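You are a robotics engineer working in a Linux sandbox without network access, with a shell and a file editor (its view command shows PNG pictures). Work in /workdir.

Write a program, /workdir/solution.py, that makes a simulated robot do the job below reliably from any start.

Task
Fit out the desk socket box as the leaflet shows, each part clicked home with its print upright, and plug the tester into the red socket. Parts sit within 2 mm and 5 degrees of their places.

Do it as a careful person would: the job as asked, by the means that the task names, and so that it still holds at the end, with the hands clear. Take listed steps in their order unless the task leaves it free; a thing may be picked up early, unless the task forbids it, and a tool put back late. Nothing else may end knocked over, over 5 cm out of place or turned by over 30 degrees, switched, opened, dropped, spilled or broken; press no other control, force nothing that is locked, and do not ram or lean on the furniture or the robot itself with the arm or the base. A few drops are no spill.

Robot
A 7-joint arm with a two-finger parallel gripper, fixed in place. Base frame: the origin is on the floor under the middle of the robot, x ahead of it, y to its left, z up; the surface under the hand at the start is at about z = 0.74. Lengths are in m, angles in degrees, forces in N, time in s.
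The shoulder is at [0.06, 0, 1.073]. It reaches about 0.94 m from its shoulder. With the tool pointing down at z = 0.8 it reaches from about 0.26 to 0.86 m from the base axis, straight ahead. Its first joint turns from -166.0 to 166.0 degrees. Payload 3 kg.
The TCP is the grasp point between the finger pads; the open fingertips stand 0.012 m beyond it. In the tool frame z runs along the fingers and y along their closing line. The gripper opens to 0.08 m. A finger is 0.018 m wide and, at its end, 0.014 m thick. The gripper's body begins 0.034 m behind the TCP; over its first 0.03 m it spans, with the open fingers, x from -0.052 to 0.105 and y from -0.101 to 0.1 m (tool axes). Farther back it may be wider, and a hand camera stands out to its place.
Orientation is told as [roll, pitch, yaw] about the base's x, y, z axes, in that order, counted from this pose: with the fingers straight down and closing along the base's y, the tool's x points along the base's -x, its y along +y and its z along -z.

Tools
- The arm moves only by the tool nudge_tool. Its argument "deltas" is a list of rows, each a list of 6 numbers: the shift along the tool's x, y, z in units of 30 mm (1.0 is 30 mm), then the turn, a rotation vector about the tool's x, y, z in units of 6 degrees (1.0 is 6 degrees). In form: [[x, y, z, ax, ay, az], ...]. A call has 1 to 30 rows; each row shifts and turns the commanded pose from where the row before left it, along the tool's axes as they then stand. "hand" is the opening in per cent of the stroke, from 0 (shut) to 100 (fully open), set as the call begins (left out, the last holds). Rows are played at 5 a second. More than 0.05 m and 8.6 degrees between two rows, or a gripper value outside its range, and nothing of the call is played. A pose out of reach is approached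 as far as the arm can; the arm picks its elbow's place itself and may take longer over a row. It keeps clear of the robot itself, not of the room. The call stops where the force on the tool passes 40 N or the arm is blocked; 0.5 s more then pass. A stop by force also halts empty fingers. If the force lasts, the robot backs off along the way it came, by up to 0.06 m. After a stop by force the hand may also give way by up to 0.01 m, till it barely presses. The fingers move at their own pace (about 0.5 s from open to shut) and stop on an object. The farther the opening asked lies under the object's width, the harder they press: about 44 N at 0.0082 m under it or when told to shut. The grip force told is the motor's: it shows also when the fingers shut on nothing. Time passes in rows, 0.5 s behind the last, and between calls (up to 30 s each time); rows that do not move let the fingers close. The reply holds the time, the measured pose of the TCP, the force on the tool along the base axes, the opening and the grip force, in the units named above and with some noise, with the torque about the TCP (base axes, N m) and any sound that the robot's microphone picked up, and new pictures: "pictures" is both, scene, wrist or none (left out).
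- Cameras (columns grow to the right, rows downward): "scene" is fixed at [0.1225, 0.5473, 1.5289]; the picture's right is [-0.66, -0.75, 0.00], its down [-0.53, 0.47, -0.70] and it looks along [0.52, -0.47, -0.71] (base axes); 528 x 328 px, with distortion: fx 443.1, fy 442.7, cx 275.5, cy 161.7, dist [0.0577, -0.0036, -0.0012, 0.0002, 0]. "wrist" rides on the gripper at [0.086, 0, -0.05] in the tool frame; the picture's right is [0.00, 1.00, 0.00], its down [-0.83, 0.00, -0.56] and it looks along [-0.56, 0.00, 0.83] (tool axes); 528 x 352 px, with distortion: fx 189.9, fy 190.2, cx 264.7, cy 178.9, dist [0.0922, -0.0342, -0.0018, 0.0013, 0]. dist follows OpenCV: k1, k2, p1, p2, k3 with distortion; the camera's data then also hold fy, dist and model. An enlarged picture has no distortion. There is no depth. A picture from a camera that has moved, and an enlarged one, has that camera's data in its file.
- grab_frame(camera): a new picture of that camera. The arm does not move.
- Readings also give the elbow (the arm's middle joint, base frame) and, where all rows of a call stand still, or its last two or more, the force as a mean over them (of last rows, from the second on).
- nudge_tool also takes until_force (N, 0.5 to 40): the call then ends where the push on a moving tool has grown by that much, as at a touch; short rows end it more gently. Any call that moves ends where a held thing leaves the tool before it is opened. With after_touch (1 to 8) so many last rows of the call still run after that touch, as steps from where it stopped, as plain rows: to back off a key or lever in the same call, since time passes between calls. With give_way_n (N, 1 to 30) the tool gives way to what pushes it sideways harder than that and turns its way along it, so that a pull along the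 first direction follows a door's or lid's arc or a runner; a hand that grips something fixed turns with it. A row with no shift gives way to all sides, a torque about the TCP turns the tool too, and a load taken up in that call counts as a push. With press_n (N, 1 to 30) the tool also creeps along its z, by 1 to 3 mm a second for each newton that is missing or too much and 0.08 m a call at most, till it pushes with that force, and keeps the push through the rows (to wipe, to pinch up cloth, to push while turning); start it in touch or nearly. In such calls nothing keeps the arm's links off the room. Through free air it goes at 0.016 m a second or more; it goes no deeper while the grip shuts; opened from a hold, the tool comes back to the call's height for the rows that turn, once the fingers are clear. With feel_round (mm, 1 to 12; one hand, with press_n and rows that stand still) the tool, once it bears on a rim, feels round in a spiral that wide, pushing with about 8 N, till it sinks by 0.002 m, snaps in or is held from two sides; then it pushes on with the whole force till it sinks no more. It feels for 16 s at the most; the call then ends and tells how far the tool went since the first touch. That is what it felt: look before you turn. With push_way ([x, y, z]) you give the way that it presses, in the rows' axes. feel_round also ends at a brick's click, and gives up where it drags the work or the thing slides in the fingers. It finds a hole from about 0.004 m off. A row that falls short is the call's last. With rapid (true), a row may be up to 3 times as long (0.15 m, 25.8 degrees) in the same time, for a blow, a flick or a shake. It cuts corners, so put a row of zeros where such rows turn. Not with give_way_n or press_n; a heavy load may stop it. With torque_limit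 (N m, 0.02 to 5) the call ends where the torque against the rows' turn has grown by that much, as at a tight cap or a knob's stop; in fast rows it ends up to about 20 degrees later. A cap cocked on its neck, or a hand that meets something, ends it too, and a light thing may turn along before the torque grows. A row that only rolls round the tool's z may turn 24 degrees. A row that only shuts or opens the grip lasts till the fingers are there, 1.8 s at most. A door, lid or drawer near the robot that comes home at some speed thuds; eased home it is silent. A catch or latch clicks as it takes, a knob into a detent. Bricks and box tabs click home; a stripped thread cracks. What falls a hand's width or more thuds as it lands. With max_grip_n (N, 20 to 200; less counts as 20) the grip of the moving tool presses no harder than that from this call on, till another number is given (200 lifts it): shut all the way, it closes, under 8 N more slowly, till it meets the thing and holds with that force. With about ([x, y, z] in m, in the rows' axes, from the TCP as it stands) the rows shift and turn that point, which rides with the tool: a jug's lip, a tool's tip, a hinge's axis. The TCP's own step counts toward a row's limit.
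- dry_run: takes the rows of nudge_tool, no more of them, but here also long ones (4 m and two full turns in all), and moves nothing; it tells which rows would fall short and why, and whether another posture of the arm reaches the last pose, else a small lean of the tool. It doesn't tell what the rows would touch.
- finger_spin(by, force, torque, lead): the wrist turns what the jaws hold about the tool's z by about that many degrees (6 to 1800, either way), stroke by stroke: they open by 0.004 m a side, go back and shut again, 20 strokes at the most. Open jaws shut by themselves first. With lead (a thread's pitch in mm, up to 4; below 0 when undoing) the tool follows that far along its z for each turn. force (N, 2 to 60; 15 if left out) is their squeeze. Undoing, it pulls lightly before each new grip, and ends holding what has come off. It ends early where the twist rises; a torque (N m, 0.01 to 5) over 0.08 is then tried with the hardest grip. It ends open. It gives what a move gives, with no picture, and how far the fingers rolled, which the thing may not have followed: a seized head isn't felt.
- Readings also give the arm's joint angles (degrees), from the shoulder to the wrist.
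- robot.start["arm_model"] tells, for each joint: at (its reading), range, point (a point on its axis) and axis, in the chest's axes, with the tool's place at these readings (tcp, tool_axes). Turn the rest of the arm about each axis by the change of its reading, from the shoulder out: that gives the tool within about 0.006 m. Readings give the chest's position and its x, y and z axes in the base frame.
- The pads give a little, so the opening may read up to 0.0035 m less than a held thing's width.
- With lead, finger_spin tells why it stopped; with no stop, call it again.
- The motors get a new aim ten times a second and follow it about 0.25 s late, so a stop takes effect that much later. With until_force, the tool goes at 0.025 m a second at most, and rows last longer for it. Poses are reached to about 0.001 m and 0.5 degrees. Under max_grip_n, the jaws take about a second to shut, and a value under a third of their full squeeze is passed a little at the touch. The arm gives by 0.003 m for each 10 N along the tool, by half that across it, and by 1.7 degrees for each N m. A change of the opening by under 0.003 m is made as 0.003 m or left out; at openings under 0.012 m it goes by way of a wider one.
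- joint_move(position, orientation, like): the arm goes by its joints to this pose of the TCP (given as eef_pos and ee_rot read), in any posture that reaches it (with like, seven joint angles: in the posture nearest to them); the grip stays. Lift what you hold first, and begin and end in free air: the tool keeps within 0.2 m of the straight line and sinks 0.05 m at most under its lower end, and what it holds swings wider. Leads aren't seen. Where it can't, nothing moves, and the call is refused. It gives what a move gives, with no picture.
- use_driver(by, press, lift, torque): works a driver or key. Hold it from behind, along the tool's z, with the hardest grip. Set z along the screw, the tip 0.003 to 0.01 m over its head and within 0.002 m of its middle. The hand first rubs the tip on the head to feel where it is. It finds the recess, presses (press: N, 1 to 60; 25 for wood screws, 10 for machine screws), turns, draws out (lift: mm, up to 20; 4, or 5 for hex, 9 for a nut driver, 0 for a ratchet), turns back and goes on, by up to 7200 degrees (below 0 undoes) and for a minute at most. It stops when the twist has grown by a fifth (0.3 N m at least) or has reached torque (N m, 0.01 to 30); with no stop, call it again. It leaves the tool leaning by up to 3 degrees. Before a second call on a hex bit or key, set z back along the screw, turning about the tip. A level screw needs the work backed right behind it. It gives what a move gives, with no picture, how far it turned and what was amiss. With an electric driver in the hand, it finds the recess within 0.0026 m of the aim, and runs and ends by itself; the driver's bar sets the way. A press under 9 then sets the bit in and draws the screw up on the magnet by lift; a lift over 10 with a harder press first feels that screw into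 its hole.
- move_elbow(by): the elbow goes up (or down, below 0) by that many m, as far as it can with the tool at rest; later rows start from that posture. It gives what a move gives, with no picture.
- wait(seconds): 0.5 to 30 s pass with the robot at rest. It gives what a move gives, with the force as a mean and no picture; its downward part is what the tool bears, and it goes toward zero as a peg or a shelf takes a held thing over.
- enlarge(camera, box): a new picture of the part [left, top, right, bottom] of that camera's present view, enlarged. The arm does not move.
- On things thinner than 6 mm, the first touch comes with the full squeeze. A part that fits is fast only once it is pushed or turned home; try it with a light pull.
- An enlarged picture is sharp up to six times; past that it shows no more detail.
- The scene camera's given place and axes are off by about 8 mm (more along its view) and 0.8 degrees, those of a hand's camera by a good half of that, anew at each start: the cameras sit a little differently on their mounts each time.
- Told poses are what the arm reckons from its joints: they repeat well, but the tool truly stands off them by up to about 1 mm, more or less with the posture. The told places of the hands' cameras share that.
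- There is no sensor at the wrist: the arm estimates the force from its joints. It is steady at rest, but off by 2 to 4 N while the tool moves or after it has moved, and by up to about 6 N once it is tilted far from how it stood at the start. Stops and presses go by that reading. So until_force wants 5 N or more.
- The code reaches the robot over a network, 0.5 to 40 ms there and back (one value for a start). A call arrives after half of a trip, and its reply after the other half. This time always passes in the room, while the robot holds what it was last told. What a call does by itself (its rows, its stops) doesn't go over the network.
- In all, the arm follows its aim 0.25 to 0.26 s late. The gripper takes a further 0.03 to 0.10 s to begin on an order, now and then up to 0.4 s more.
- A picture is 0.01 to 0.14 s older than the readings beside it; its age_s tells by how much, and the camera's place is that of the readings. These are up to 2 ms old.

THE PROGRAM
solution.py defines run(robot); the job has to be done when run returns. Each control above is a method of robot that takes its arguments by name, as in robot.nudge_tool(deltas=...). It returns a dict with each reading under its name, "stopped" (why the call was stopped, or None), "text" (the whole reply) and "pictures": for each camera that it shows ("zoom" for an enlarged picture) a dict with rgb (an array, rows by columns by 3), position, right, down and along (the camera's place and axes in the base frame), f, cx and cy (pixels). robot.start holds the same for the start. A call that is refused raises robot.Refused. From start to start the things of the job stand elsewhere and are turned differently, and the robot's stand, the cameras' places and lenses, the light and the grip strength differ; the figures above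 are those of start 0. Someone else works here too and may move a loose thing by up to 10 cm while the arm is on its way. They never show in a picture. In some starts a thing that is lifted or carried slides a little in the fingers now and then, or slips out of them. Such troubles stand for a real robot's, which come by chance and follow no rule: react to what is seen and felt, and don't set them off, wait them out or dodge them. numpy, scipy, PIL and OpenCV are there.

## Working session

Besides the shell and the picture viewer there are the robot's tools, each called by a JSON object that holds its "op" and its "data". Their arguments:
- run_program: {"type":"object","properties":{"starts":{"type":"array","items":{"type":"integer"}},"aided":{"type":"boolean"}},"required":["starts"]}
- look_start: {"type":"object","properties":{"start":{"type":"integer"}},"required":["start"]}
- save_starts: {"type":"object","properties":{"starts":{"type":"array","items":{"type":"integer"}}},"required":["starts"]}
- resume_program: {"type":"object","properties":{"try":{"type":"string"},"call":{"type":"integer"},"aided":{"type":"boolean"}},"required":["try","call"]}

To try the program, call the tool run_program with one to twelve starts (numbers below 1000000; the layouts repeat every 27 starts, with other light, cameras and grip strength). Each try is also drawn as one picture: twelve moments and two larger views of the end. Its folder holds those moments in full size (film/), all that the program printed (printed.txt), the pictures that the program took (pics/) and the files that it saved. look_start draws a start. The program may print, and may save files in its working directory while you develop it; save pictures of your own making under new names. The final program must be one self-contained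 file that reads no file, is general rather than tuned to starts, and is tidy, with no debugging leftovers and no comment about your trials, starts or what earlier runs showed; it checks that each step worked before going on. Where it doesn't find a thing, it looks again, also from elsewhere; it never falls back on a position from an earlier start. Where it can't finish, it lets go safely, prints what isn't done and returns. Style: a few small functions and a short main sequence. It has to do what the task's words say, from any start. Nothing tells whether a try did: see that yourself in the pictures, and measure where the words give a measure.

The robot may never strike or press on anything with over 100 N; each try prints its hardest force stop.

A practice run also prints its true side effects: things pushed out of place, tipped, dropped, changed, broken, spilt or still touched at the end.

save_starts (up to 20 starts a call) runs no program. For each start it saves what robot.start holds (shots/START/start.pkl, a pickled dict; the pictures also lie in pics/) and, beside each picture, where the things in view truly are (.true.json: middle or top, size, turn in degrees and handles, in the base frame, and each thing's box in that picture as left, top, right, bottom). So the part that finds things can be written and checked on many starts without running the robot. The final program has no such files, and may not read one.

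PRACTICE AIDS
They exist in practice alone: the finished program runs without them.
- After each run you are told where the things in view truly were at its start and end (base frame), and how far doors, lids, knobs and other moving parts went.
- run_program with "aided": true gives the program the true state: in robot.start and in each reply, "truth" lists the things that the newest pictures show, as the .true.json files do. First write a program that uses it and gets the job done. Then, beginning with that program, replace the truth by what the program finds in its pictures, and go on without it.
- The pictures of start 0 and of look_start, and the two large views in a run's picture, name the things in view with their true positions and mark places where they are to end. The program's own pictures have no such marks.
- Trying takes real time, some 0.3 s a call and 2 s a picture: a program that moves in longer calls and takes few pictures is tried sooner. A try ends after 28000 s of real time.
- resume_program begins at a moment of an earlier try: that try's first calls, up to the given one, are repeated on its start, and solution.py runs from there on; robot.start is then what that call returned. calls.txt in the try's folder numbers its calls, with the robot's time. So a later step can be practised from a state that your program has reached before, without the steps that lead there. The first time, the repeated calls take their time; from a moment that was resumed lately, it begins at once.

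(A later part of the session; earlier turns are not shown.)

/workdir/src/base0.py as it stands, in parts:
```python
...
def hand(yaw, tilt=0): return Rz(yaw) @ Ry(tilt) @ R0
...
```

View /workdir/tmp/a.png

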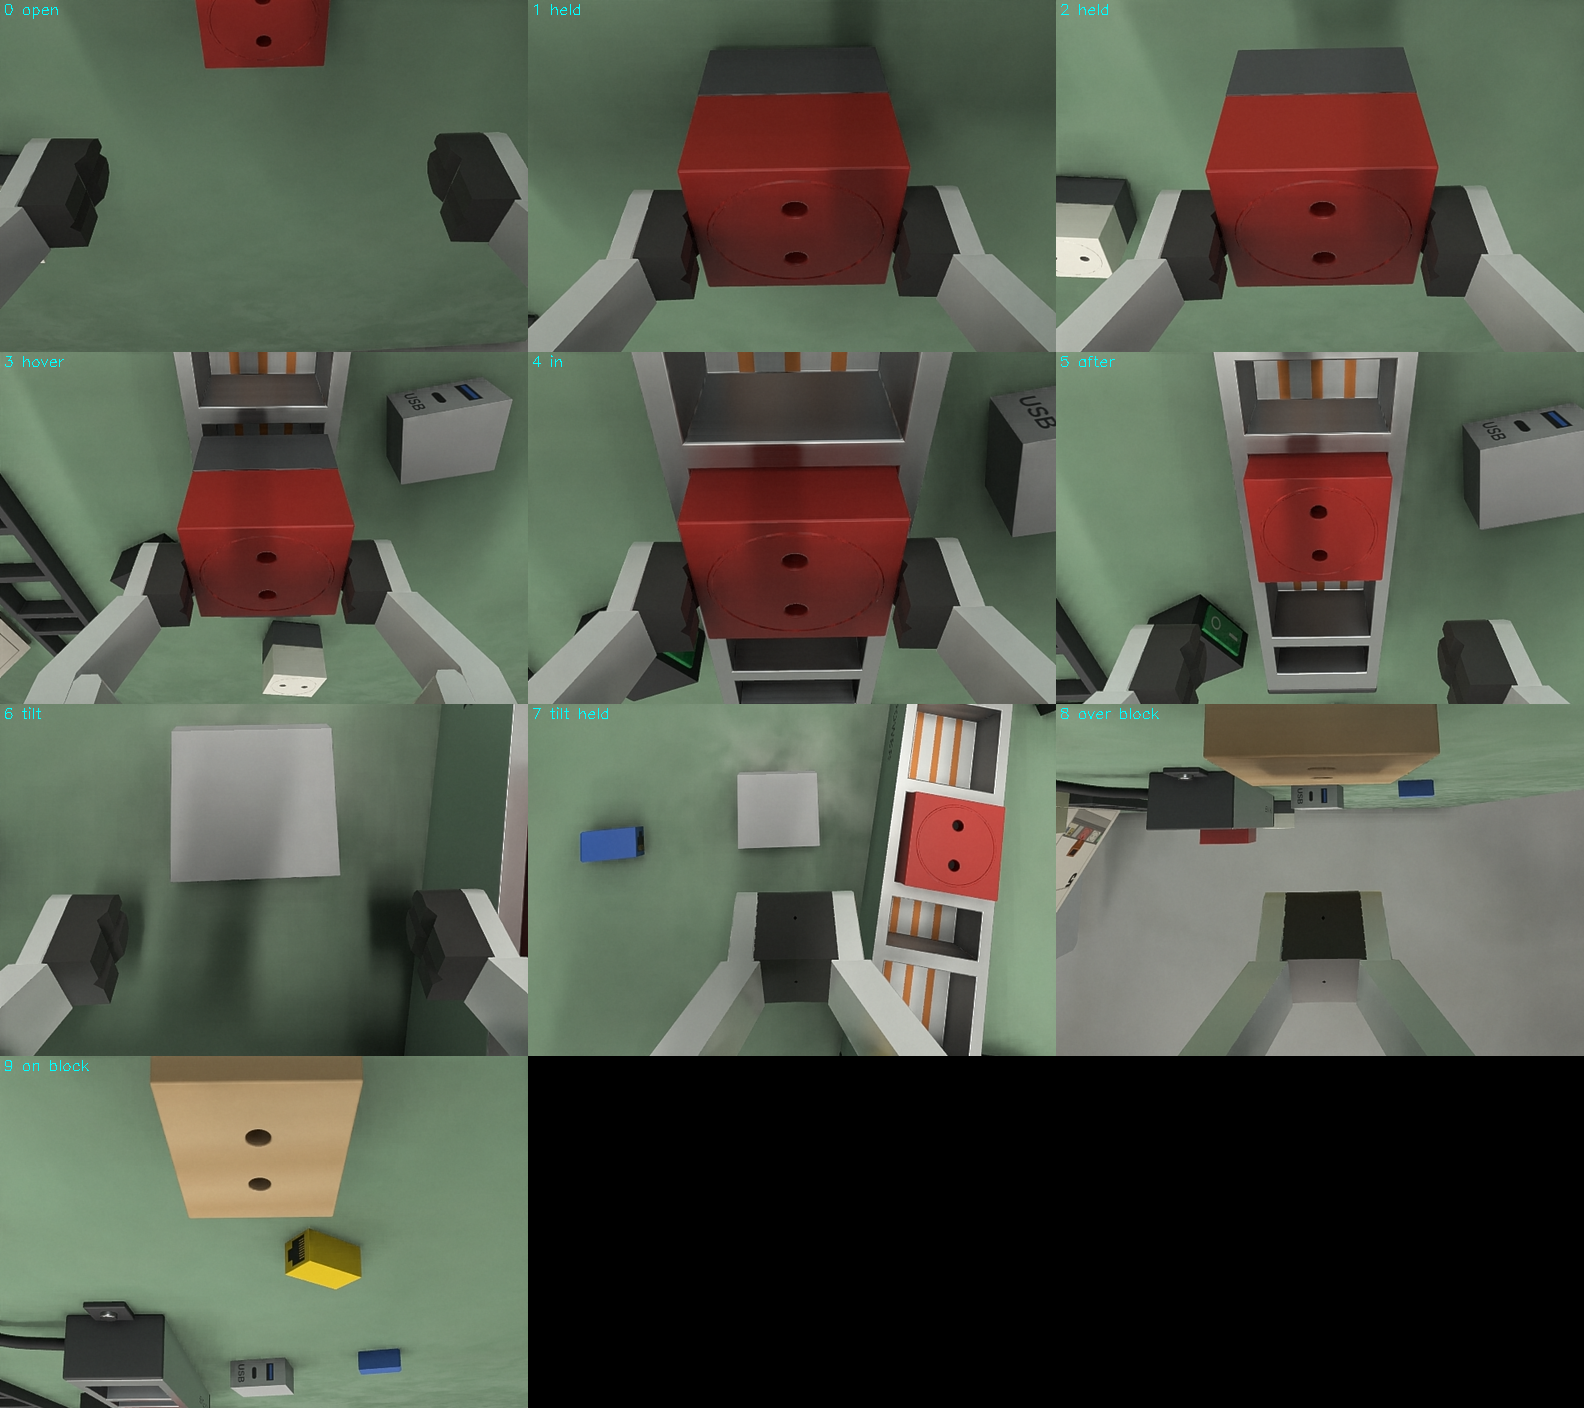

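```bash
cd /workdir
cat > src/10_geom.py <<'EOF'
"""Fit out the desk socket box: five modules, two jacks, the bezel, then the tester.

Every thing is found by fitting its model to wrist-camera pictures. Parts that lie on their side
are stood up on the wooden block and taken again from above. A pose is a 4 x 4 matrix in the base
frame, lengths are in m and angles in degrees unless a name says otherwise.
"""
import itertools

import cv2
import numpy as np
from scipy.spatial import ConvexHull
from scipy.spatial.transform import Rotation

MM = 0.001
X, Y, Z = np.eye(3)
DESK_GUESS = 0.74


class Setback(Exception):
    """A step did not work, and has to be looked at anew."""


# ---------------------------------------------------------------- poses

def pose(rotation=np.eye(3), place=(0, 0, 0)):
    rotation, place = np.asarray(rotation, float), np.asarray(place, float)
    T = np.zeros(np.broadcast_shapes(rotation.shape[:-2], place.shape[:-1]) + (4, 4))
    T[..., :3, :3], T[..., :3, 3], T[..., 3, 3] = rotation, place, 1
    return T


def shift(place):
    return pose(place=place)


def spin(vector):
    """Rotation matrices of rotation vectors in radians."""
    vector = np.asarray(vector, float)
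    return Rotation.from_rotvec(vector.reshape(-1, 3)).as_matrix().reshape(vector.shape + (3,))


def turn(axis, angle):
    return pose(spin(np.radians(angle)[..., None] * axis))


def inverse(T):
    R = np.swapaxes(T[..., :3, :3], -1, -2)
    return pose(R, -(R @ T[..., :3, 3:])[..., 0])


def carry(T, points):
    return points @ np.swapaxes(T[..., :3, :3], -1, -2) + T[..., None, :3, 3]


def moved(T, step):
    """T shifted by step[:3] and turned about its own origin by step[3:] (radians), in outer axes."""
    return pose(spin(step[..., 3:]) @ T[..., :3, :3], T[..., :3, 3] + step[..., :3])


def step_between(A, B):
    return np.r_[B[:3, 3] - A[:3, 3], Rotation.from_matrix(B[:3, :3] @ A[:3, :3].T).as_rotvec()]


def gap(A, B):
    """Distance and angle between two poses."""
    step = step_between(A, B)
    return np.linalg.norm(step[:3]), np.degrees(np.linalg.norm(step[3:]))


def raised(T, height):
    return shift(height * Z) @ T


def unit(v):
    return v / (np.linalg.norm(v, axis=-1, keepdims=True) + 1e-12)


def bearing(v):
    return np.degrees(np.arctan2(v[..., 1], v[..., 0]))


def grid(*axes):
    return np.stack(np.meshgrid(*axes, indexing='ij'), -1).reshape(-1, len(axes)).astype(float)


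SIGNS = grid([-1, 1], [-1, 1], [-1, 1])
QUARTER_TURNS = pose(Rotation.create_group('O').as_matrix().round())
POINTING_DOWN = pose(np.diag([-1.0, 1.0, -1.0]))


def hand_turn(yaw, tilt=0.0):
    """The tool's attitude. A positive tilt lifts the camera's side of the hand."""
    return turn(Z, yaw) @ turn(Y, tilt) @ POINTING_DOWN


EOF
cat > src/20_arm.py <<'EOF'
# ---------------------------------------------------------------- the arm

def told_pose(reply):
    rotation = Rotation.from_euler('xyz', reply['ee_rot'], degrees=True).as_matrix()
    return pose(rotation, reply['eef_pos']) @ POINTING_DOWN


def angle_about(axis, start, end):
    return np.arctan2(np.cross(start, end) @ axis, (start * end).sum(-1) - (start @ axis) * (end @ axis))


def two_turns(outer, inner, start, end, branch):
    """Angles about two square axes that take start to end; NaN where there are none."""
    a, b = end @ outer, start @ inner
    rest = (start * start).sum(-1) - a * a - b * b
    c = branch * np.sqrt(np.where(rest > 0, rest, np.nan))
    middle = a[:, None] * outer + b[:, None] * inner + c[:, None] * np.cross(outer, inner)
    return angle_about(outer, middle, end), angle_about(inner, start, middle)


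class Kinematics:
    """The arm's joints, from the model that comes with the start."""

    def __init__(self, start):
        model, chest = start['arm_model'], pose(np.array(start['chest axes']).T, start['chest position'])
        self.zero = np.array(model['at'])
        self.low, self.high = np.array(model['range']).T
        self.points = carry(chest, np.array(model['point']))
        self.axes = unit(np.array(model['axis']) @ chest[:3, :3].T)
        self.home = told_pose(start)
        self.shoulder, self.wrist = self.points[1], self.points[5]

    def joint(self, i, radians):
        K = np.cross(np.eye(3), self.axes[i])
        R = np.eye(3) + np.sin(radians)[:, None, None] * K + (1 - np.cos(radians))[:, None, None] * (K @ K)
        return pose(R, self.points[i] - R @ self.points[i])

    def forward(self, postures):
        """The tool's poses, and the centres of balls that cover the wrist and forearm."""
        T = np.eye(4)
        for i, angles in enumerate(np.radians(postures - self.zero).T):
            T = T @ self.joint(i, angles)
            if i == 4:
                balls = [(0, 0), (0, 0.08), (0.09, 0.07), (0.18, 0.04), (0.27, 0)]
                forearm = carry(T, np.array([self.wrist - a * self.axes[4] + b * self.axes[5] for a, b in balls]))
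        T = T @ self.home
        return T, np.concatenate([forearm, carry(T, np.outer([-0.18, -0.24], Z))], 1)

    def postures(self, T):
        """Joint angles that reach T, one row for each of many angles of the last joint."""
        last, wrist_branch, shoulder_branch = grid(np.arange(self.low[6], self.high[6], 3), [-1, 1], [-1, 1]).T
        q7 = np.radians(last - self.zero[6])
        chain = T @ inverse(self.home) @ self.joint(6, -q7)
        shoulder = carry(inverse(chain), self.shoulder[None])[:, 0] - self.wrist
        axis = self.axes[3]
        upper, fore = self.shoulder - self.points[3], self.wrist - self.points[3]
        cosine = (upper @ upper + fore @ fore - (shoulder ** 2).sum(1)) / (2 * np.sqrt(upper @ upper * (fore @ fore)))
        stretched = np.radians(self.zero[3]) - (angle_about(axis, -upper, fore) % (2 * np.pi))
        q4 = np.pi - np.arccos(np.where(abs(cosine) < 1, cosine, np.nan)) + stretched - np.radians(self.zero[3])
        bent = carry(self.joint(3, -q4), self.shoulder[None])[:, 0] - self.wrist
        q5, q6 = two_turns(self.axes[4], self.axes[5], shoulder, bent, wrist_branch)
        R = (chain @ self.joint(5, -q6) @ self.joint(4, -q5) @ self.joint(3, -q4))[:, :3, :3]
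        q1, q2 = two_turns(self.axes[0], self.axes[1], np.tile(self.axes[2], (len(R), 1)), R @ self.axes[2],
                           shoulder_branch)
        R = (self.joint(1, -q2) @ self.joint(0, -q1))[:, :3, :3] @ R
        q3 = angle_about(self.axes[2], self.axes[3], R @ self.axes[3])
        middle = (self.low + self.high) / 2
        q = (np.degrees(np.c_[q1, q2, q3, q4, q5, q6, q7]) + self.zero - middle + 180) % 360 - 180 + middle
        return q[((q > self.low + 5) & (q < self.high - 5)).all(1)]

    def solve(self, T, near=None):
        """The easiest posture for T and its strain, or None. With near, one that is close to that."""
        q = self.postures(T)
        if not len(q):
            return None, np.inf
        slack = np.minimum(q - self.low, self.high - q)
        strain = ((np.maximum(25 - slack, 0) / 15) ** 2).sum(1) + (q[:, 2] / 45) ** 2 + (q[:, 4] / 110) ** 4
        strain += (np.maximum(42 - q[:, 3], 0) / 10) ** 2 + (np.maximum(12 - q[:, 5], 0) / 15) ** 2
        best = np.argmin(strain if near is None else strain + (((q - near) / 15) ** 2).sum(1))
        return q[best], strain[best]


class Arm:
    """The robot's motions. aim is the commanded pose, tool the measured one."""

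    def __init__(self, robot):
        self.robot = robot
        self.kinematics = Kinematics(robot.start)
        self.sounds = []
        self.read(robot.start)
        self.aim = self.tool

    def read(self, reply):
        self.tool, self.posture = told_pose(reply), np.array(reply['joint angles'])
        self.force, self.width = np.array(reply['force']), reply['grip_width']
        self.stopped = reply['stopped']
        if reply.get('heard'):
            self.sounds.append(str(reply['heard']))
        if self.stopped:
            self.aim = self.tool

    def glide(self, target, pace=0.03, **options):
        """A straight move at pace m a row. False if something stopped it."""
        distance, angle = gap(self.aim, target)
        count = int(max(distance / pace, angle / 7)) + 1
        step = step_between(self.aim, target) / count
        for first in range(0, count, 30):
            rows = []
            for _ in range(min(30, count - first)):
                R = self.aim[:3, :3]
                rows.append(np.r_[step[:3] @ R / 0.03, np.degrees(step[3:] @ R) / 6].tolist())
                self.aim = moved(self.aim, step)
            self.read(self.robot.nudge_tool(deltas=rows, **options))
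            if self.stopped:
                return False
        return True

    def swing(self, target, posture):
        """A move by the joints."""
        angles = Rotation.from_matrix((target @ POINTING_DOWN)[:3, :3]).as_euler('xyz', degrees=True)
        reply = self.robot.joint_move(position=target[:3, 3].tolist(), orientation=angles.tolist(),
                                      like=posture.tolist())
        self.aim = target
        self.read(reply)

    def grip(self, width):
        self.read(self.robot.nudge_tool(deltas=[[0] * 6], hand=float(np.clip(width / 0.08, 0, 1)) * 100))


EOF
cat > t_ik.py <<'EOF'
import pickle,time
exec(open('src/10_geom.py').read()+open('src/20_arm.py').read())
np.set_printoptions(precision=1,suppress=True,linewidth=200)
s=pickle.load(open('shots/3/start.pkl','rb')); K=Kinematics(s)
for p,yaw,tilt in [((0.664,0.1456,0.797),90,0),((0.488,0.14,0.823),-90,-20),((0.5741,-0.1709,0.797),90,-45),((0.85,0,0.755),0,0),((0.92,0,0.755),180,35),((0.5,0,0.755),180,45),((0.5,0,0.755),0,45),((0.5,0,0.8),0,-45),((0.5,0,0.8),180,-45)]:
    T=shift(p)@hand_turn(yaw,tilt); t=time.time(); q,c=K.solve(T); t=time.time()-t
    print(p,yaw,tilt,q,round(c,2),None if q is None else np.array(gap(K.forward(q[None])[0][0],T))*[1000,1],round(t*1000,1))
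for tilt in (0,15,25,35,45):
    out=[]
    for psi in (0,15,30,45,60,90):
        r=0.78
        while K.solve(shift((0.06+r,0,0.76))@hand_turn(180+psi,tilt))[0] is not None: r+=0.002
        out.append(round(r,3))
    print(tilt,out)
for r in (0.4,0.5,0.6,0.7):
  for tilt in (45,-45):
    print(r,tilt,np.array([K.solve(shift((0.06+r,0,0.77))@hand_turn(y,tilt))[1] for y in range(-180,180,30)]))
EOF
python3 t_ik.py
```

```text
(0.664, 0.1456, 0.797) 90 0 [ 14.4  36.2  -0.9 110.5   0.9  33.3 -77. ] 0.0 [0. 0.] 1.6
(0.488, 0.14, 0.823) -90 -20 [ 91.8  37.5 -62.3 140.1  28.   35.4  97. ] 1.96 [0. 0.] 1.3
(0.5741, -0.1709, 0.797) 90 -45 [ -28.3   37.7   -1.2  109.1   42.9   66.7 -149. ] 0.02 [0. 0.] 1.2
(0.85, 0, 0.755) 0 0 [-1.2 74.7  2.7 44.5 -3.1 60.9  1. ] 0.01 [0. 0.] 1.2
(0.92, 0, 0.755) 180 35 [  -0.6   76.7    0.9   54.7   -1.8   13.6 -179. ] 0.03 [0. 0.] 1.2
(0.5, 0, 0.755) 180 45 None inf None 1.2
(0.5, 0, 0.755) 0 45 [ -1.9  40.3   2.  111.   -1.3  73.8   1. ] 0.0 [0. 0.] 1.2
(0.5, 0, 0.8) 0 -45 [ 97.4  73.5 -64.9 153.2 156.7  48.  -86. ] 7.68 [0. 0.] 1.2
(0.5, 0, 0.8) 180 -45 [  -2.3   34.5    2.4  112.7   -1.2   77.7 -179. ] 0.0 [0. 0.] 1.2
0 [0.8, 0.8, 0.8, 0.78, 0.8, 0.8]
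15 [0.846, 0.844, 0.838, 0.822, 0.822, 0.798]
25 [0.868, 0.866, 0.854, 0.846, 0.834, 0.792]
35 [0.884, 0.882, 0.862, 0.86, 0.84, 0.786]
45 [0.892, 0.89, 0.882, 0.87, 0.846, 0.78]
0.4 45 [inf 2.5 0.8 0.1 0.  0.  0.  0.  0.  0.1 0.8 2.5]
0.4 -45 [0.  0.1 0.4 0.9 1.2 2.6 inf 2.5 0.8 0.1 0.  0. ]
0.5 45 [7.3 2.1 0.9 0.1 0.  0.  0.  0.  0.  0.1 1.1 2.1]
0.5 -45 [0.  0.2 0.9 1.7 1.5 2.5 7.3 2.1 0.9 0.1 0.  0. ]
0.6 45 [5.3 1.6 0.3 0.1 0.  0.  0.  0.  0.  0.1 0.4 1.6]
0.6 -45 [0.  0.4 1.9 1.7 1.4 2.5 5.2 1.6 0.3 0.1 0.  0. ]
0.7 45 [3.1 0.9 0.2 0.  0.4 inf inf inf 0.4 0.  0.2 0.8]
0.7 -45 [inf inf inf 1.6 1.1 2.1 3.1 0.9 0.2 0.  0.3 inf]
```

```bash
cd /workdir; python3 - <<'EOF'
import json,pickle,numpy as np
np.set_printoptions(precision=2,suppress=True,linewidth=200)
for i in list(range(20))+list(range(27,47)):
    s=pickle.load(open(f'shots/{i}/start.pkl','rb'))
    t=json.load(open(f'shots/{i}/pics/000_scene.true.json'))['things']+json.load(open(f'shots/{i}/pics/000_wrist.true.json'))['things']
    P=np.array([x['centre'] for x in {x['name']:x for x in t}.values()])-[0.06,0,0]
    az=np.degrees(np.arctan2(P[:,1],P[:,0])); r=np.hypot(P[:,0],P[:,1])
    c=s['pictures']['scene']; h=c['position']+c['along']*(0.74-c['position'][2])/c['along'][2]-[0.06,0,0]
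    a=np.degrees(np.arctan2(h[1],h[0]))
    print(i,round(a),round(np.hypot(*h[:2]),2),'parts rel',round(az.min()-a),round(az.max()-a),'r',r.min().round(2),end=' | ' if i%2==0 else '\n')
EOF
cat > src/30_eye.py <<'EOF'
# ---------------------------------------------------------------- pictures

def camera_pose(picture):
    axes = np.c_[picture['right'], picture['down'], picture['along']]
    return pose(Rotation.from_matrix(axes).as_matrix(), picture['position'])


def sample(image, uv):
    """The image's values at pixel places uv (any shape, 2)."""
    flat = np.resize(np.clip(uv, -1, 1e4).astype(np.float32), (uv.size // 2048 + 1, 1024, 2))
    values = cv2.remap(image, flat, None, cv2.INTER_LINEAR, borderMode=cv2.BORDER_REPLICATE)
    return values.reshape((-1,) + image.shape[2:])[:uv.size // 2].reshape(uv.shape[:-1] + image.shape[2:])


class View:
    """One enlarged picture of the wrist camera, with the hand as it then stood."""

    def __init__(self, eye, picture):
        self.eye, self.tool, self.width = eye, eye.arm.tool, eye.arm.width
        self.told = camera_pose(picture)
        self.f, self.centre = picture['f'], np.array([picture['cx'], picture['cy']])
        self.image = cv2.GaussianBlur(picture['rgb'].astype(np.float32), (0, 0), 0.6)
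        self.size = np.array(self.image.shape[1::-1])

    @property
    def camera(self):
        return self.told @ self.eye.correction

    def pixels(self, points):
        """Where points of the camera's own frame are seen."""
        return points[..., :2] / np.maximum(points[..., 2:], 0.005) * self.f + self.centre

    def project(self, points):
        return self.pixels(carry(inverse(self.camera), points))

    def on_plane(self, uv, height):
        camera = self.camera
        rays = np.c_[(uv - self.centre) / self.f, np.ones(len(uv))] @ camera[:3, :3].T
        return camera[:3, 3] + rays * (height - camera[2, 3]) / np.minimum(rays[:, 2:], -0.05)


class Eye:
    """The wrist camera. correction is how it truly sits, as seen from its told place."""

    def __init__(self, robot, arm):
        self.robot, self.arm = robot, arm
        self.lens = robot.start['pictures']['wrist']
        self.mount = inverse(arm.tool) @ camera_pose(self.lens)
        self.correction = np.eye(4)

    def enlarge(self, box):
        reply = self.robot.enlarge(camera='wrist', box=[int(v) for v in box])
        return View(self, reply['pictures']['zoom'])

    def tool_pose(self, attitude, point, distance, above_centre=0.0):
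        """The tool's pose from which the point is seen, so many degrees above the picture's centre."""
        camera = attitude @ self.mount
        ray = (camera @ turn(X, above_centre))[..., :3, 2]
        return shift(point - distance * ray - camera[..., :3, 3]) @ attitude


EOF
cat > build.sh <<'EOF'
#!/bin/bash
cd /workdir; cat src/[0-9][0-9]_*.py "$@" > solution.py; python3 -m py_compile solution.py && wc -l solution.py
EOF
chmod +x build.sh
cat > src/exp.py <<'EOF'
import pickle
def run(robot):
    arm = Arm(robot); eye = Eye(robot, arm); K = arm.kinematics
    c = robot.start['pictures']['scene']; h = c['position'] + c['along'] * (0.74 - c['position'][2]) / c['along'][2]
    az0 = bearing(h - K.shoulder); log = []
    for da in (-26, 0, 26):
        az = az0 + da
        P = K.shoulder * [1,1,0] + 0.62 * turn(Z, az)[:3, 0] + 0.74 * Z
        T = eye.tool_pose(hand_turn(az, 8), P, 0.46, 14)
        q, s = K.solve(T); print(T[:3,3], q, s)
        arm.swing(T, q)
        r = robot.enlarge(camera='wrist', box=[80, 0, 448, 245])
        log.append(dict(tag='survey', pic=r['pictures']['zoom'], tool=arm.tool, w=arm.width, truth=r.get('truth')))
        if da == 0:
            for box in ([0,0,528,352],[144,192,384,352]):
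                r = robot.enlarge(camera='wrist', box=box)
                log.append(dict(tag='wide', pic=r['pictures']['zoom'], tool=arm.tool, w=arm.width, truth=r.get('truth')))
    pickle.dump(log, open('log.pkl', 'wb'))
EOF
./build.sh src/exp.py
```

```text
0 3 0.64 parts rel -13 31 r 0.44 | 1 31 0.56 parts rel -46 5 r 0.36
2 21 0.77 parts rel -42 18 r 0.43 | 3 56 0.66 parts rel -30 8 r 0.58
4 49 0.59 parts rel -25 31 r 0.47 | 5 39 0.66 parts rel -18 35 r 0.54
6 78 0.63 parts rel -35 27 r 0.55 | 7 16 0.54 parts rel -46 33 r 0.48
8 26 0.61 parts rel -39 13 r 0.43 | 9 107 0.56 parts rel -46 0 r 0.46
10 58 0.67 parts rel -39 17 r 0.48 | 11 78 0.86 parts rel -30 9 r 0.53
12 18 0.7 parts rel -35 22 r 0.41 | 13 18 0.62 parts rel -35 18 r 0.36
14 68 0.76 parts rel -31 5 r 0.51 | 15 13 0.57 parts rel -25 26 r 0.37
16 5 0.58 parts rel -42 32 r 0.44 | 17 63 0.66 parts rel -29 14 r 0.47
18 56 0.51 parts rel -44 23 r 0.48 | 19 47 0.61 parts rel -16 30 r 0.48
27 31 0.65 parts rel -42 2 r 0.44
28 3 0.61 parts rel -18 33 r 0.36 | 29 22 0.65 parts rel -44 16 r 0.43
30 39 0.78 parts rel -13 25 r 0.58 | 31 57 0.6 parts rel -34 22 r 0.47
32 48 0.69 parts rel -27 26 r 0.54 | 33 77 0.65 parts rel -34 28 r 0.55
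34 9 0.57 parts rel -39 39 r 0.48 | 35 25 0.65 parts rel -38 15 r 0.43
36 96 0.56 parts rel -35 11 r 0.46 | 37 58 0.67 parts rel -40 17 r 0.48
38 80 0.87 parts rel -32 7 r 0.53 | 39 22 0.54 parts rel -38 18 r 0.41
40 -1 0.57 parts rel -16 37 r 0.36 | 41 64 0.74 parts rel -26 9 r 0.51
42 25 0.61 parts rel -37 14 r 0.37 | 43 17 0.55 parts rel -53 20 r 0.44
44 66 0.78 parts rel -32 11 r 0.47 | 45 52 0.49 parts rel -40 27 r 0.48
46 66 0.76 parts rel -35 11 r 0.48 | 303 solution.py
```

{"op": "run_program", "data": {"starts": [0,1,2,3,4,5,6,7,8,9,10,11], "aided": true}}

```text
start 0: the program ran to its end; ended at 6 s after 8 calls; force stops 0; side effects: none; picture: runs/008_start0/film.png
truly, at the start (base frame, m): white socket module middle [0.642, 0.388, 0.761], turned 168.0 degrees; red socket module middle [0.472, 0.25, 0.761], turned 83.0 degrees; switch module middle [0.74, 0.266, 0.751], turned 31.0 degrees; charger module middle [0.578, 0.148, 0.751], turned 102.0 degrees; data module middle [0.836, 0.106, 0.761], turned -99.0 degrees; yellow network jack middle [0.548, -0.067, 0.747], turned 144.0 degrees; blue network jack middle [0.488, 0.111, 0.747], turned -164.0 degrees; socket box bezel middle [0.844, 0.3, 0.746], turned 92.0 degrees; socket tester middle [0.731, -0.123, 0.757], turned -131.0 degrees
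truly, at the end (base frame, m): white socket module middle [0.642, 0.388, 0.761], turned 168.0 degrees; red socket module middle [0.472, 0.25, 0.761], turned 83.0 degrees; switch module middle [0.74, 0.266, 0.751], turned 31.0 degrees; charger module middle [0.578, 0.148, 0.751], turned 102.0 degrees; data module middle [0.836, 0.106, 0.761], turned -99.0 degrees; yellow network jack middle [0.548, -0.067, 0.747], turned 144.0 degrees; blue network jack middle [0.488, 0.111, 0.747], turned -164.0 degrees; socket box bezel middle [0.844, 0.3, 0.746], turned 92.0 degrees; socket tester middle [0.731, -0.123, 0.757], turned -131.0 degrees
[ 0.61338962 -0.23672221  1.12791793] [-29.45391174  13.06032346   7.12462443  91.65916875  -1.55132844
  83.39168459   1.        ] 0.02506684113941332
[0.66119932 0.02983565 1.12791793] [-3.45391174 13.06032346  7.12462443 91.65916875 -1.55132844 83.39168459
  1.        ] 0.025066841146241914
[0.58731912 0.29037466 1.12791793] [22.54608826 13.06032346  7.12462443 91.65916875 -1.55132844 83.39168459
  1.        ] 0.02506684115287572

start 1: the program ran to its end; ended at 6 s after 8 calls; force stops 0; side effects: none; picture: runs/008_start1/film.png
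truly, at the start (base frame, m): white socket module middle [0.796, 0.47, 0.761], turned -17.0 degrees; red socket module middle [0.584, 0.38, 0.761], turned 132.0 degrees; switch module middle [0.7, 0.362, 0.751], turned -131.0 degrees; charger module middle [0.5, 0.25, 0.751], turned 5.0 degrees; data module middle [0.421, -0.01, 0.761], turned 105.0 degrees; yellow network jack middle [0.468, -0.106, 0.747], turned 41.0 degrees; blue network jack middle [0.607, -0.123, 0.747], turned 143.0 degrees; socket box bezel middle [0.823, 0.219, 0.746], turned 87.0 degrees; socket tester middle [0.695, -0.106, 0.757], turned 130.0 degrees
truly, at the end (base frame, m): white socket module middle [0.796, 0.47, 0.761], turned -17.0 degrees; red socket module middle [0.584, 0.38, 0.761], turned 132.0 degrees; switch module middle [0.7, 0.362, 0.751], turned -131.0 degrees; charger module middle [0.5, 0.25, 0.751], turned 5.0 degrees; data module middle [0.421, -0.01, 0.761], turned 105.0 degrees; yellow network jack middle [0.468, -0.106, 0.747], turned 41.0 degrees; blue network jack middle [0.607, -0.123, 0.747], turned 143.0 degrees; socket box bezel middle [0.823, 0.219, 0.746], turned 87.0 degrees; socket tester middle [0.695, -0.106, 0.757], turned 130.0 degrees
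[0.65774092 0.05340227 1.12805536] [-1.00893349 12.69981259  6.84989644 92.12725033 -1.42265203 83.28689336
  1.        ] 0.023170932309676796
[0.5737487  0.31005604 1.12805536] [24.99106651 12.69981259  6.84989644 92.12725033 -1.42265203 83.28689336
  1.        ] 0.02317093231605403
[0.38574738 0.50391515 1.12805536] [50.99106651 12.69981259  6.84989644 92.12725033 -1.42265203 83.28689336
  1.        ] 0.023170932323086563

start 2: the program ran to its end; ended at 6 s after 8 calls; force stops 0; side effects: none; picture: runs/008_start2/film.png
truly, at the start (base frame, m): white socket module middle [0.87, 0.31, 0.761], turned 172.0 degrees; red socket module middle [0.536, 0.191, 0.761], turned -126.0 degrees; switch module middle [0.507, 0.285, 0.751], turned -9.0 degrees; charger module middle [0.397, 0.267, 0.751], turned -25.0 degrees; data module middle [0.5, 0.06, 0.761], turned -145.0 degrees; yellow network jack middle [0.605, -0.132, 0.747], turned -127.0 degrees; blue network jack middle [0.716, -0.257, 0.747], turned 15.0 degrees; socket box bezel middle [0.758, 0.249, 0.746], turned -95.0 degrees; socket tester middle [0.788, -0.209, 0.757], turned 0.0 degrees
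truly, at the end (base frame, m): white socket module middle [0.87, 0.31, 0.761], turned 172.0 degrees; red socket module middle [0.536, 0.191, 0.761], turned -126.0 degrees; switch module middle [0.507, 0.285, 0.751], turned -9.0 degrees; charger module middle [0.397, 0.267, 0.751], turned -25.0 degrees; data module middle [0.5, 0.06, 0.761], turned -145.0 degrees; yellow network jack middle [0.605, -0.132, 0.747], turned -127.0 degrees; blue network jack middle [0.716, -0.257, 0.747], turned 15.0 degrees; socket box bezel middle [0.758, 0.249, 0.746], turned -95.0 degrees; socket tester middle [0.788, -0.209, 0.757], turned 0.0 degrees
[ 0.65900568 -0.05561319  1.12767133] [-11.60002733  12.96826513   7.10710051  91.83132765  -1.52058523
  83.29437778   1.        ] 0.02494367980849002
[0.62275183 0.21264584 1.12767133] [14.39997267 12.96826513  7.10710051 91.83132765 -1.52058523 83.29437778
  1.        ] 0.024943679813125653
[0.47257008 0.43786282 1.12767133] [40.39997267 12.96826513  7.10710051 91.83132765 -1.52058523 83.29437778
  1.        ] 0.02494367981959531

start 3: the program ran to its end; ended at 5 s after 8 calls; force stops 0; side effects: none; picture: runs/008_start3/film.png
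truly, at the start (base frame, m): white socket module middle [0.463, 0.441, 0.761], turned 51.0 degrees; red socket module middle [0.368, 0.62, 0.761], turned 113.0 degrees; switch module middle [0.4, 0.498, 0.751], turned 177.0 degrees; charger module middle [0.656, 0.546, 0.751], turned -34.0 degrees; data module middle [0.632, 0.307, 0.761], turned 70.0 degrees; yellow network jack middle [0.667, 0.629, 0.747], turned 68.0 degrees; blue network jack middle [0.721, 0.321, 0.747], turned 24.0 degrees; socket box bezel middle [0.501, 0.723, 0.746], turned 144.0 degrees; socket tester middle [0.505, 0.372, 0.757], turned -105.0 degrees
truly, at the end (base frame, m): white socket module middle [0.463, 0.441, 0.761], turned 51.0 degrees; red socket module middle [0.368, 0.62, 0.761], turned 113.0 degrees; switch module middle [0.4, 0.498, 0.751], turned 177.0 degrees; charger module middle [0.656, 0.546, 0.751], turned -34.0 degrees; data module middle [0.632, 0.307, 0.761], turned 70.0 degrees; yellow network jack middle [0.667, 0.629, 0.747], turned 68.0 degrees; blue network jack middle [0.721, 0.321, 0.747], turned 24.0 degrees; socket box bezel middle [0.501, 0.723, 0.746], turned 144.0 degrees; socket tester middle [0.505, 0.372, 0.757], turned -105.0 degrees
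[0.58273607 0.29902548 1.12767088] [23.45822218 13.11113053  7.15665426 91.6384829  -1.5621073  83.38872979
  1.        ] 0.025292732124201474
[0.3987378  0.49795856 1.12767088] [49.45822218 13.11113053  7.15665426 91.6384829  -1.5621073  83.38872979
  1.        ] 0.025292732130959124
[0.14615473 0.59609891 1.12767088] [75.45822218 13.11113053  7.15665426 91.6384829  -1.5621073  83.38872979
  1.        ] 0.025292732136421203

start 4: the program ran to its end; ended at 6 s after 8 calls; force stops 0; side effects: none; picture: runs/008_start4/film.png
truly, at the start (base frame, m): white socket module middle [0.247, 0.456, 0.761], turned 13.0 degrees; red socket module middle [0.187, 0.673, 0.761], turned -29.0 degrees; switch module middle [0.358, 0.531, 0.751], turned 141.0 degrees; charger module middle [0.474, 0.63, 0.751], turned 136.0 degrees; data module middle [0.495, 0.186, 0.761], turned -38.0 degrees; yellow network jack middle [0.592, 0.427, 0.747], turned 138.0 degrees; blue network jack middle [0.473, 0.448, 0.747], turned -56.0 degrees; socket box bezel middle [0.313, 0.81, 0.746], turned -21.0 degrees; socket tester middle [0.39, 0.393, 0.757], turned -175.0 degrees
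truly, at the end (base frame, m): white socket module middle [0.247, 0.456, 0.761], turned 13.0 degrees; red socket module middle [0.187, 0.673, 0.761], turned -29.0 degrees; switch module middle [0.358, 0.531, 0.751], turned 141.0 degrees; charger module middle [0.474, 0.63, 0.751], turned 136.0 degrees; data module middle [0.495, 0.186, 0.761], turned -38.0 degrees; yellow network jack middle [0.592, 0.427, 0.747], turned 138.0 degrees; blue network jack middle [0.473, 0.448, 0.747], turned -56.0 degrees; socket box bezel middle [0.313, 0.81, 0.746], turned -21.0 degrees; socket tester middle [0.39, 0.393, 0.757], turned -175.0 degrees
[0.61510014 0.23123487 1.12789431] [16.76540437 12.92842448  6.62318284 91.83671739 -1.41723323 83.31892815
  1.        ] 0.02166252181115958
[0.45760796 0.4511387  1.12789431] [42.76540437 12.92842448  6.62318284 91.83671739 -1.41723323 83.31892815
  1.        ] 0.02166252181716455
[0.21965544 0.57974691 1.12789431] [68.76540437 12.92842448  6.62318284 91.83671739 -1.41723323 83.31892815
  1.        ] 0.02166252182140274

start 5: the program ran to its end; ended at 5 s after 8 calls; force stops 0; side effects: none; picture: runs/008_start5/film.png
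truly, at the start (base frame, m): white socket module middle [0.477, 0.341, 0.761], turned -177.0 degrees; red socket module middle [0.353, 0.733, 0.761], turned -78.0 degrees; switch module middle [0.702, 0.461, 0.751], turned -63.0 degrees; charger module middle [0.242, 0.615, 0.751], turned -115.0 degrees; data module middle [0.761, 0.268, 0.761], turned -167.0 degrees; yellow network jack middle [0.609, 0.546, 0.747], turned -17.0 degrees; blue network jack middle [0.734, 0.358, 0.747], turned -10.0 degrees; socket box bezel middle [0.451, 0.591, 0.746], turned -112.0 degrees; socket tester middle [0.574, 0.263, 0.757], turned 3.0 degrees
truly, at the end (base frame, m): white socket module middle [0.477, 0.341, 0.761], turned -177.0 degrees; red socket module middle [0.353, 0.733, 0.761], turned -78.0 degrees; switch module middle [0.702, 0.461, 0.751], turned -63.0 degrees; charger module middle [0.242, 0.615, 0.751], turned -115.0 degrees; data module middle [0.761, 0.268, 0.761], turned -167.0 degrees; yellow network jack middle [0.609, 0.546, 0.747], turned -17.0 degrees; blue network jack middle [0.734, 0.358, 0.747], turned -10.0 degrees; socket box bezel middle [0.451, 0.591, 0.746], turned -112.0 degrees; socket tester middle [0.574, 0.263, 0.757], turned 3.0 degrees
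[0.64487384 0.13317144 1.12784649] [ 6.90602352 12.62732118  6.64693329 92.27473328 -1.35851207 83.17549933
  1.        ] 0.021818157633768667
[0.52732285 0.37599784 1.12784649] [32.90602352 12.62732118  6.64693329 92.27473328 -1.35851207 83.17549933
  1.        ] 0.02181815764063443
[0.31522064 0.5427178  1.12784649] [58.90602352 12.62732118  6.64693329 92.27473328 -1.35851207 83.17549933
  1.        ] 0.021818157646470618

start 6: the program ran to its end; ended at 7 s after 8 calls; force stops 0; side effects: none; picture: runs/008_start6/film.png
truly, at the start (base frame, m): white socket module middle [0.12, 0.834, 0.761], turned 40.0 degrees; red socket module middle [0.048, 0.738, 0.761], turned 177.0 degrees; switch module middle [0.241, 0.734, 0.751], turned 95.0 degrees; charger module middle [0.289, 0.567, 0.751], turned -178.0 degrees; data module middle [0.562, 0.46, 0.761], turned -95.0 degrees; yellow network jack middle [0.242, 0.814, 0.747], turned -24.0 degrees; blue network jack middle [0.504, 0.574, 0.747], turned 22.0 degrees; socket box bezel middle [-0.094, 0.598, 0.746], turned -164.0 degrees; socket tester middle [0.307, 0.487, 0.757], turned 133.0 degrees
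truly, at the end (base frame, m): white socket module middle [0.12, 0.834, 0.761], turned 40.0 degrees; red socket module middle [0.048, 0.738, 0.761], turned 177.0 degrees; switch module middle [0.241, 0.734, 0.751], turned 95.0 degrees; charger module middle [0.289, 0.567, 0.751], turned -178.0 degrees; data module middle [0.562, 0.46, 0.761], turned -95.0 degrees; yellow network jack middle [0.242, 0.814, 0.747], turned -24.0 degrees; blue network jack middle [0.504, 0.574, 0.747], turned 22.0 degrees; socket box bezel middle [-0.094, 0.598, 0.746], turned -164.0 degrees; socket tester middle [0.307, 0.487, 0.757], turned 133.0 degrees
[0.43226498 0.4731966  1.12775909] [45.95012802 13.02690155  6.66477323 91.72835937 -1.42046976 83.3150435
  1.        ] 0.021935436299099817
[0.18718713 0.5885042  1.12775909] [71.95012802 13.02690155  6.66477323 91.72835937 -1.42046976 83.3150435
  1.        ] 0.021935436305096846
[-0.08363491  0.58470693  1.12775909] [97.95012802 13.02690155  6.66477323 91.72835937 -1.42046976 83.3150435
  1.        ] 0.021935436311594326

start 7: the program ran to its end; ended at 7 s after 8 calls; force stops 0; side effects: none; picture: runs/008_start7/film.png
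truly, at the start (base frame, m): white socket module middle [0.427, 0.415, 0.761], turned 55.0 degrees; red socket module middle [0.664, 0.32, 0.761], turned 29.0 degrees; switch module middle [0.562, 0.267, 0.751], turned -179.0 degrees; charger module middle [0.728, 0.418, 0.751], turned -165.0 degrees; data module middle [0.678, -0.36, 0.761], turned -32.0 degrees; yellow network jack middle [0.643, -0.116, 0.747], turned -176.0 degrees; blue network jack middle [0.818, 0.01, 0.747], turned -115.0 degrees; socket box bezel middle [0.752, 0.22, 0.746], turned -86.0 degrees; socket tester middle [0.528, 0.093, 0.757], turned 154.0 degrees
truly, at the end (base frame, m): white socket module middle [0.427, 0.415, 0.761], turned 55.0 degrees; red socket module middle [0.664, 0.32, 0.761], turned 29.0 degrees; switch module middle [0.562, 0.267, 0.751], turned -179.0 degrees; charger module middle [0.728, 0.418, 0.751], turned -165.0 degrees; data module middle [0.678, -0.36, 0.761], turned -32.0 degrees; yellow network jack middle [0.643, -0.116, 0.747], turned -176.0 degrees; blue network jack middle [0.818, 0.01, 0.747], turned -115.0 degrees; socket box bezel middle [0.752, 0.22, 0.746], turned -86.0 degrees; socket tester middle [0.528, 0.093, 0.757], turned 154.0 degrees
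[ 0.64991276 -0.11012265  1.12783938] [-17.39413104  12.65087232   7.68336387  92.23712936  -1.60111076
  83.18475686   1.        ] 0.029152677151257304
[0.63851838 0.15967711 1.12783938] [ 8.60586896 12.65087232  7.68336387 92.23712936 -1.60111076 83.18475686
  1.        ] 0.02915267715744016
[0.51000476 0.39717656 1.12783938] [34.60586896 12.65087232  7.68336387 92.23712936 -1.60111076 83.18475686
  1.        ] 0.02915267716519099

start 8: the program ran to its end; ended at 5 s after 8 calls; force stops 0; side effects: none; picture: runs/008_start8/film.png
truly, at the start (base frame, m): white socket module middle [0.501, 0.273, 0.761], turned -152.0 degrees; red socket module middle [0.596, 0.438, 0.761], turned 168.0 degrees; switch module middle [0.628, 0.284, 0.751], turned 26.0 degrees; charger module middle [0.734, 0.177, 0.751], turned -12.0 degrees; data module middle [0.635, -0.116, 0.761], turned -125.0 degrees; yellow network jack middle [0.478, -0.098, 0.747], turned 36.0 degrees; blue network jack middle [0.826, 0.184, 0.747], turned 144.0 degrees; socket box bezel middle [0.479, 0.095, 0.746], turned 147.0 degrees; socket tester middle [0.742, -0.149, 0.757], turned 154.0 degrees
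truly, at the end (base frame, m): white socket module middle [0.501, 0.273, 0.761], turned -152.0 degrees; red socket module middle [0.596, 0.438, 0.761], turned 168.0 degrees; switch module middle [0.628, 0.284, 0.751], turned 26.0 degrees; charger module middle [0.734, 0.177, 0.751], turned -12.0 degrees; data module middle [0.635, -0.116, 0.761], turned -125.0 degrees; yellow network jack middle [0.478, -0.098, 0.747], turned 36.0 degrees; blue network jack middle [0.826, 0.184, 0.747], turned 144.0 degrees; socket box bezel middle [0.479, 0.095, 0.746], turned 147.0 degrees; socket tester middle [0.742, -0.149, 0.757], turned 154.0 degrees
[ 0.66018801 -0.00265821  1.12841425] [-7.09191085 12.73103799  7.69108279 92.09812021 -1.61285371 83.27452553
  1.        ] 0.02921128303041942
[0.60057738 0.26070823 1.12841425] [18.90808915 12.73103799  7.6910828  92.09812021 -1.61285371 83.27452553
  1.        ] 0.02921128303821754
[0.43154745 0.47128884 1.12841425] [44.90808915 12.73103799  7.6910828  92.09812021 -1.61285371 83.27452553
  1.        ] 0.02921128304475787

start 9: the program crashed; ended at 5 s after 7 calls; force stops 0; side effects: none; picture: runs/008_start9/film.png
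truly, at the start (base frame, m): white socket module middle [0.185, 0.559, 0.761], turned 153.0 degrees; red socket module middle [0.027, 0.551, 0.761], turned -163.0 degrees; switch module middle [0.021, 0.795, 0.751], turned 81.0 degrees; charger module middle [0.039, 0.469, 0.751], turned -100.0 degrees; data module middle [0.264, 0.658, 0.761], turned 134.0 degrees; yellow network jack middle [0.173, 0.449, 0.747], turned -12.0 degrees; blue network jack middle [0.306, 0.444, 0.747], turned -120.0 degrees; socket box bezel middle [-0.15, 0.679, 0.746], turned -98.0 degrees; socket tester middle [0.27, 0.844, 0.764], turned 50.0 degrees
truly, at the end (base frame, m): white socket module middle [0.185, 0.559, 0.761], turned 153.0 degrees; red socket module middle [0.027, 0.551, 0.761], turned -163.0 degrees; switch module middle [0.021, 0.795, 0.751], turned 81.0 degrees; charger module middle [0.039, 0.469, 0.751], turned -100.0 degrees; data module middle [0.264, 0.658, 0.761], turned 134.0 degrees; yellow network jack middle [0.173, 0.449, 0.747], turned -12.0 degrees; blue network jack middle [0.306, 0.444, 0.747], turned -120.0 degrees; socket box bezel middle [-0.15, 0.679, 0.746], turned -98.0 degrees; socket tester middle [0.27, 0.844, 0.764], turned 50.0 degrees
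[0.15646667 0.59362754 1.12772995] [73.48994017 12.95195657  8.20236939 91.89960045 -1.70190148 83.27122313
  1.        ] 0.03322418746626947
[-0.11348168  0.57584722  1.12772995] [99.48994017 12.95195657  8.20236939 91.89960045 -1.70190148 83.27122313
  1.        ] 0.03322418747425629
[-0.34831527  0.44152881  1.12772995] [125.48994017  12.95195657   8.20236939  91.89960045  -1.70190148
  83.27122313   1.        ] 0.03322418748083147
Traceback (most recent call last):
  File "solution.py", line 296, in run
    arm.swing(T, q)
    ~~~~~~~~~^^^^^^
  File "solution.py", line 216, in swing
    reply = self.robot.joint_move(position=target[:3, 3].tolist(), orientation=angles.tolist(),
Refused: it found no way there; nothing moved

start 10: the program ran to its end; ended at 6 s after 8 calls; force stops 0; side effects: none; picture: runs/008_start10/film.png
truly, at the start (base frame, m): white socket module middle [0.287, 0.846, 0.761], turned 112.0 degrees; red socket module middle [0.39, 0.37, 0.761], turned -145.0 degrees; switch module middle [0.516, 0.342, 0.751], turned -1.0 degrees; charger module middle [0.252, 0.539, 0.751], turned 31.0 degrees; data module middle [0.602, 0.573, 0.761], turned 50.0 degrees; yellow network jack middle [0.486, 0.228, 0.747], turned -73.0 degrees; blue network jack middle [0.645, 0.362, 0.747], turned -94.0 degrees; socket box bezel middle [0.415, 0.699, 0.746], turned -42.0 degrees; socket tester middle [0.585, 0.176, 0.757], turned 52.0 degrees
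truly, at the end (base frame, m): white socket module middle [0.287, 0.846, 0.761], turned 112.0 degrees; red socket module middle [0.39, 0.37, 0.761], turned -145.0 degrees; switch module middle [0.516, 0.342, 0.751], turned -1.0 degrees; charger module middle [0.252, 0.539, 0.751], turned 31.0 degrees; data module middle [0.602, 0.573, 0.761], turned 50.0 degrees; yellow network jack middle [0.486, 0.228, 0.747], turned -73.0 degrees; blue network jack middle [0.645, 0.362, 0.747], turned -94.0 degrees; socket box bezel middle [0.415, 0.699, 0.746], turned -42.0 degrees; socket tester middle [0.585, 0.176, 0.757], turned 52.0 degrees
[0.56975765 0.31726439 1.12762175] [26.33778248 12.72188426  6.2460872  92.15669095 -1.26665695 83.22577288
  1.        ] 0.01926599553880422
[0.37904375 0.50860827 1.12762175] [52.33778248 12.72188426  6.24608721 92.15669095 -1.26665695 83.22577288
  1.        ] 0.019265995544737662
[0.1237516  0.59698354 1.12762175] [78.33778248 12.72188426  6.24608721 92.15669095 -1.26665695 83.22577288
  1.        ] 0.01926599555112258

start 11: the program ran to its end; ended at 7 s after 8 calls; force stops 0; side effects: none; picture: runs/008_start11/film.png
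truly, at the start (base frame, m): white socket module middle [0.097, 0.712, 0.761], turned 103.0 degrees; red socket module middle [0.269, 0.486, 0.761], turned -49.0 degrees; switch module middle [0.535, 0.695, 0.751], turned 148.0 degrees; charger module middle [0.272, 0.606, 0.751], turned 86.0 degrees; data module middle [0.393, 0.498, 0.761], turned 113.0 degrees; yellow network jack middle [0.433, 0.685, 0.747], turned -119.0 degrees; blue network jack middle [0.327, 0.541, 0.747], turned 161.0 degrees; socket box bezel middle [0.307, 0.81, 0.746], turned -33.0 degrees; socket tester middle [0.535, 0.532, 0.757], turned 120.0 degrees
truly, at the end (base frame, m): white socket module middle [0.097, 0.712, 0.761], turned 103.0 degrees; red socket module middle [0.269, 0.486, 0.761], turned -49.0 degrees; switch module middle [0.535, 0.695, 0.751], turned 148.0 degrees; charger module middle [0.272, 0.606, 0.751], turned 86.0 degrees; data module middle [0.393, 0.498, 0.761], turned 113.0 degrees; yellow network jack middle [0.433, 0.685, 0.747], turned -119.0 degrees; blue network jack middle [0.327, 0.541, 0.747], turned 161.0 degrees; socket box bezel middle [0.307, 0.81, 0.746], turned -33.0 degrees; socket tester middle [0.535, 0.532, 0.757], turned 120.0 degrees
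[0.429319   0.47413734 1.12751554] [45.45621655 12.89568996  7.5199853  91.93747615 -1.62815359 83.27565112
  1.        ] 0.027926062295459197
[0.18414755 0.58801689 1.12751554] [71.45621655 12.89568996  7.5199853  91.93747615 -1.62815359 83.27565112
  1.        ] 0.027926062302916447
[-0.08613261  0.58289507  1.12751554] [97.45621655 12.89568996  7.5199853  91.93747615 -1.62815359 83.27565112
  1.        ] 0.027926062309946872
```

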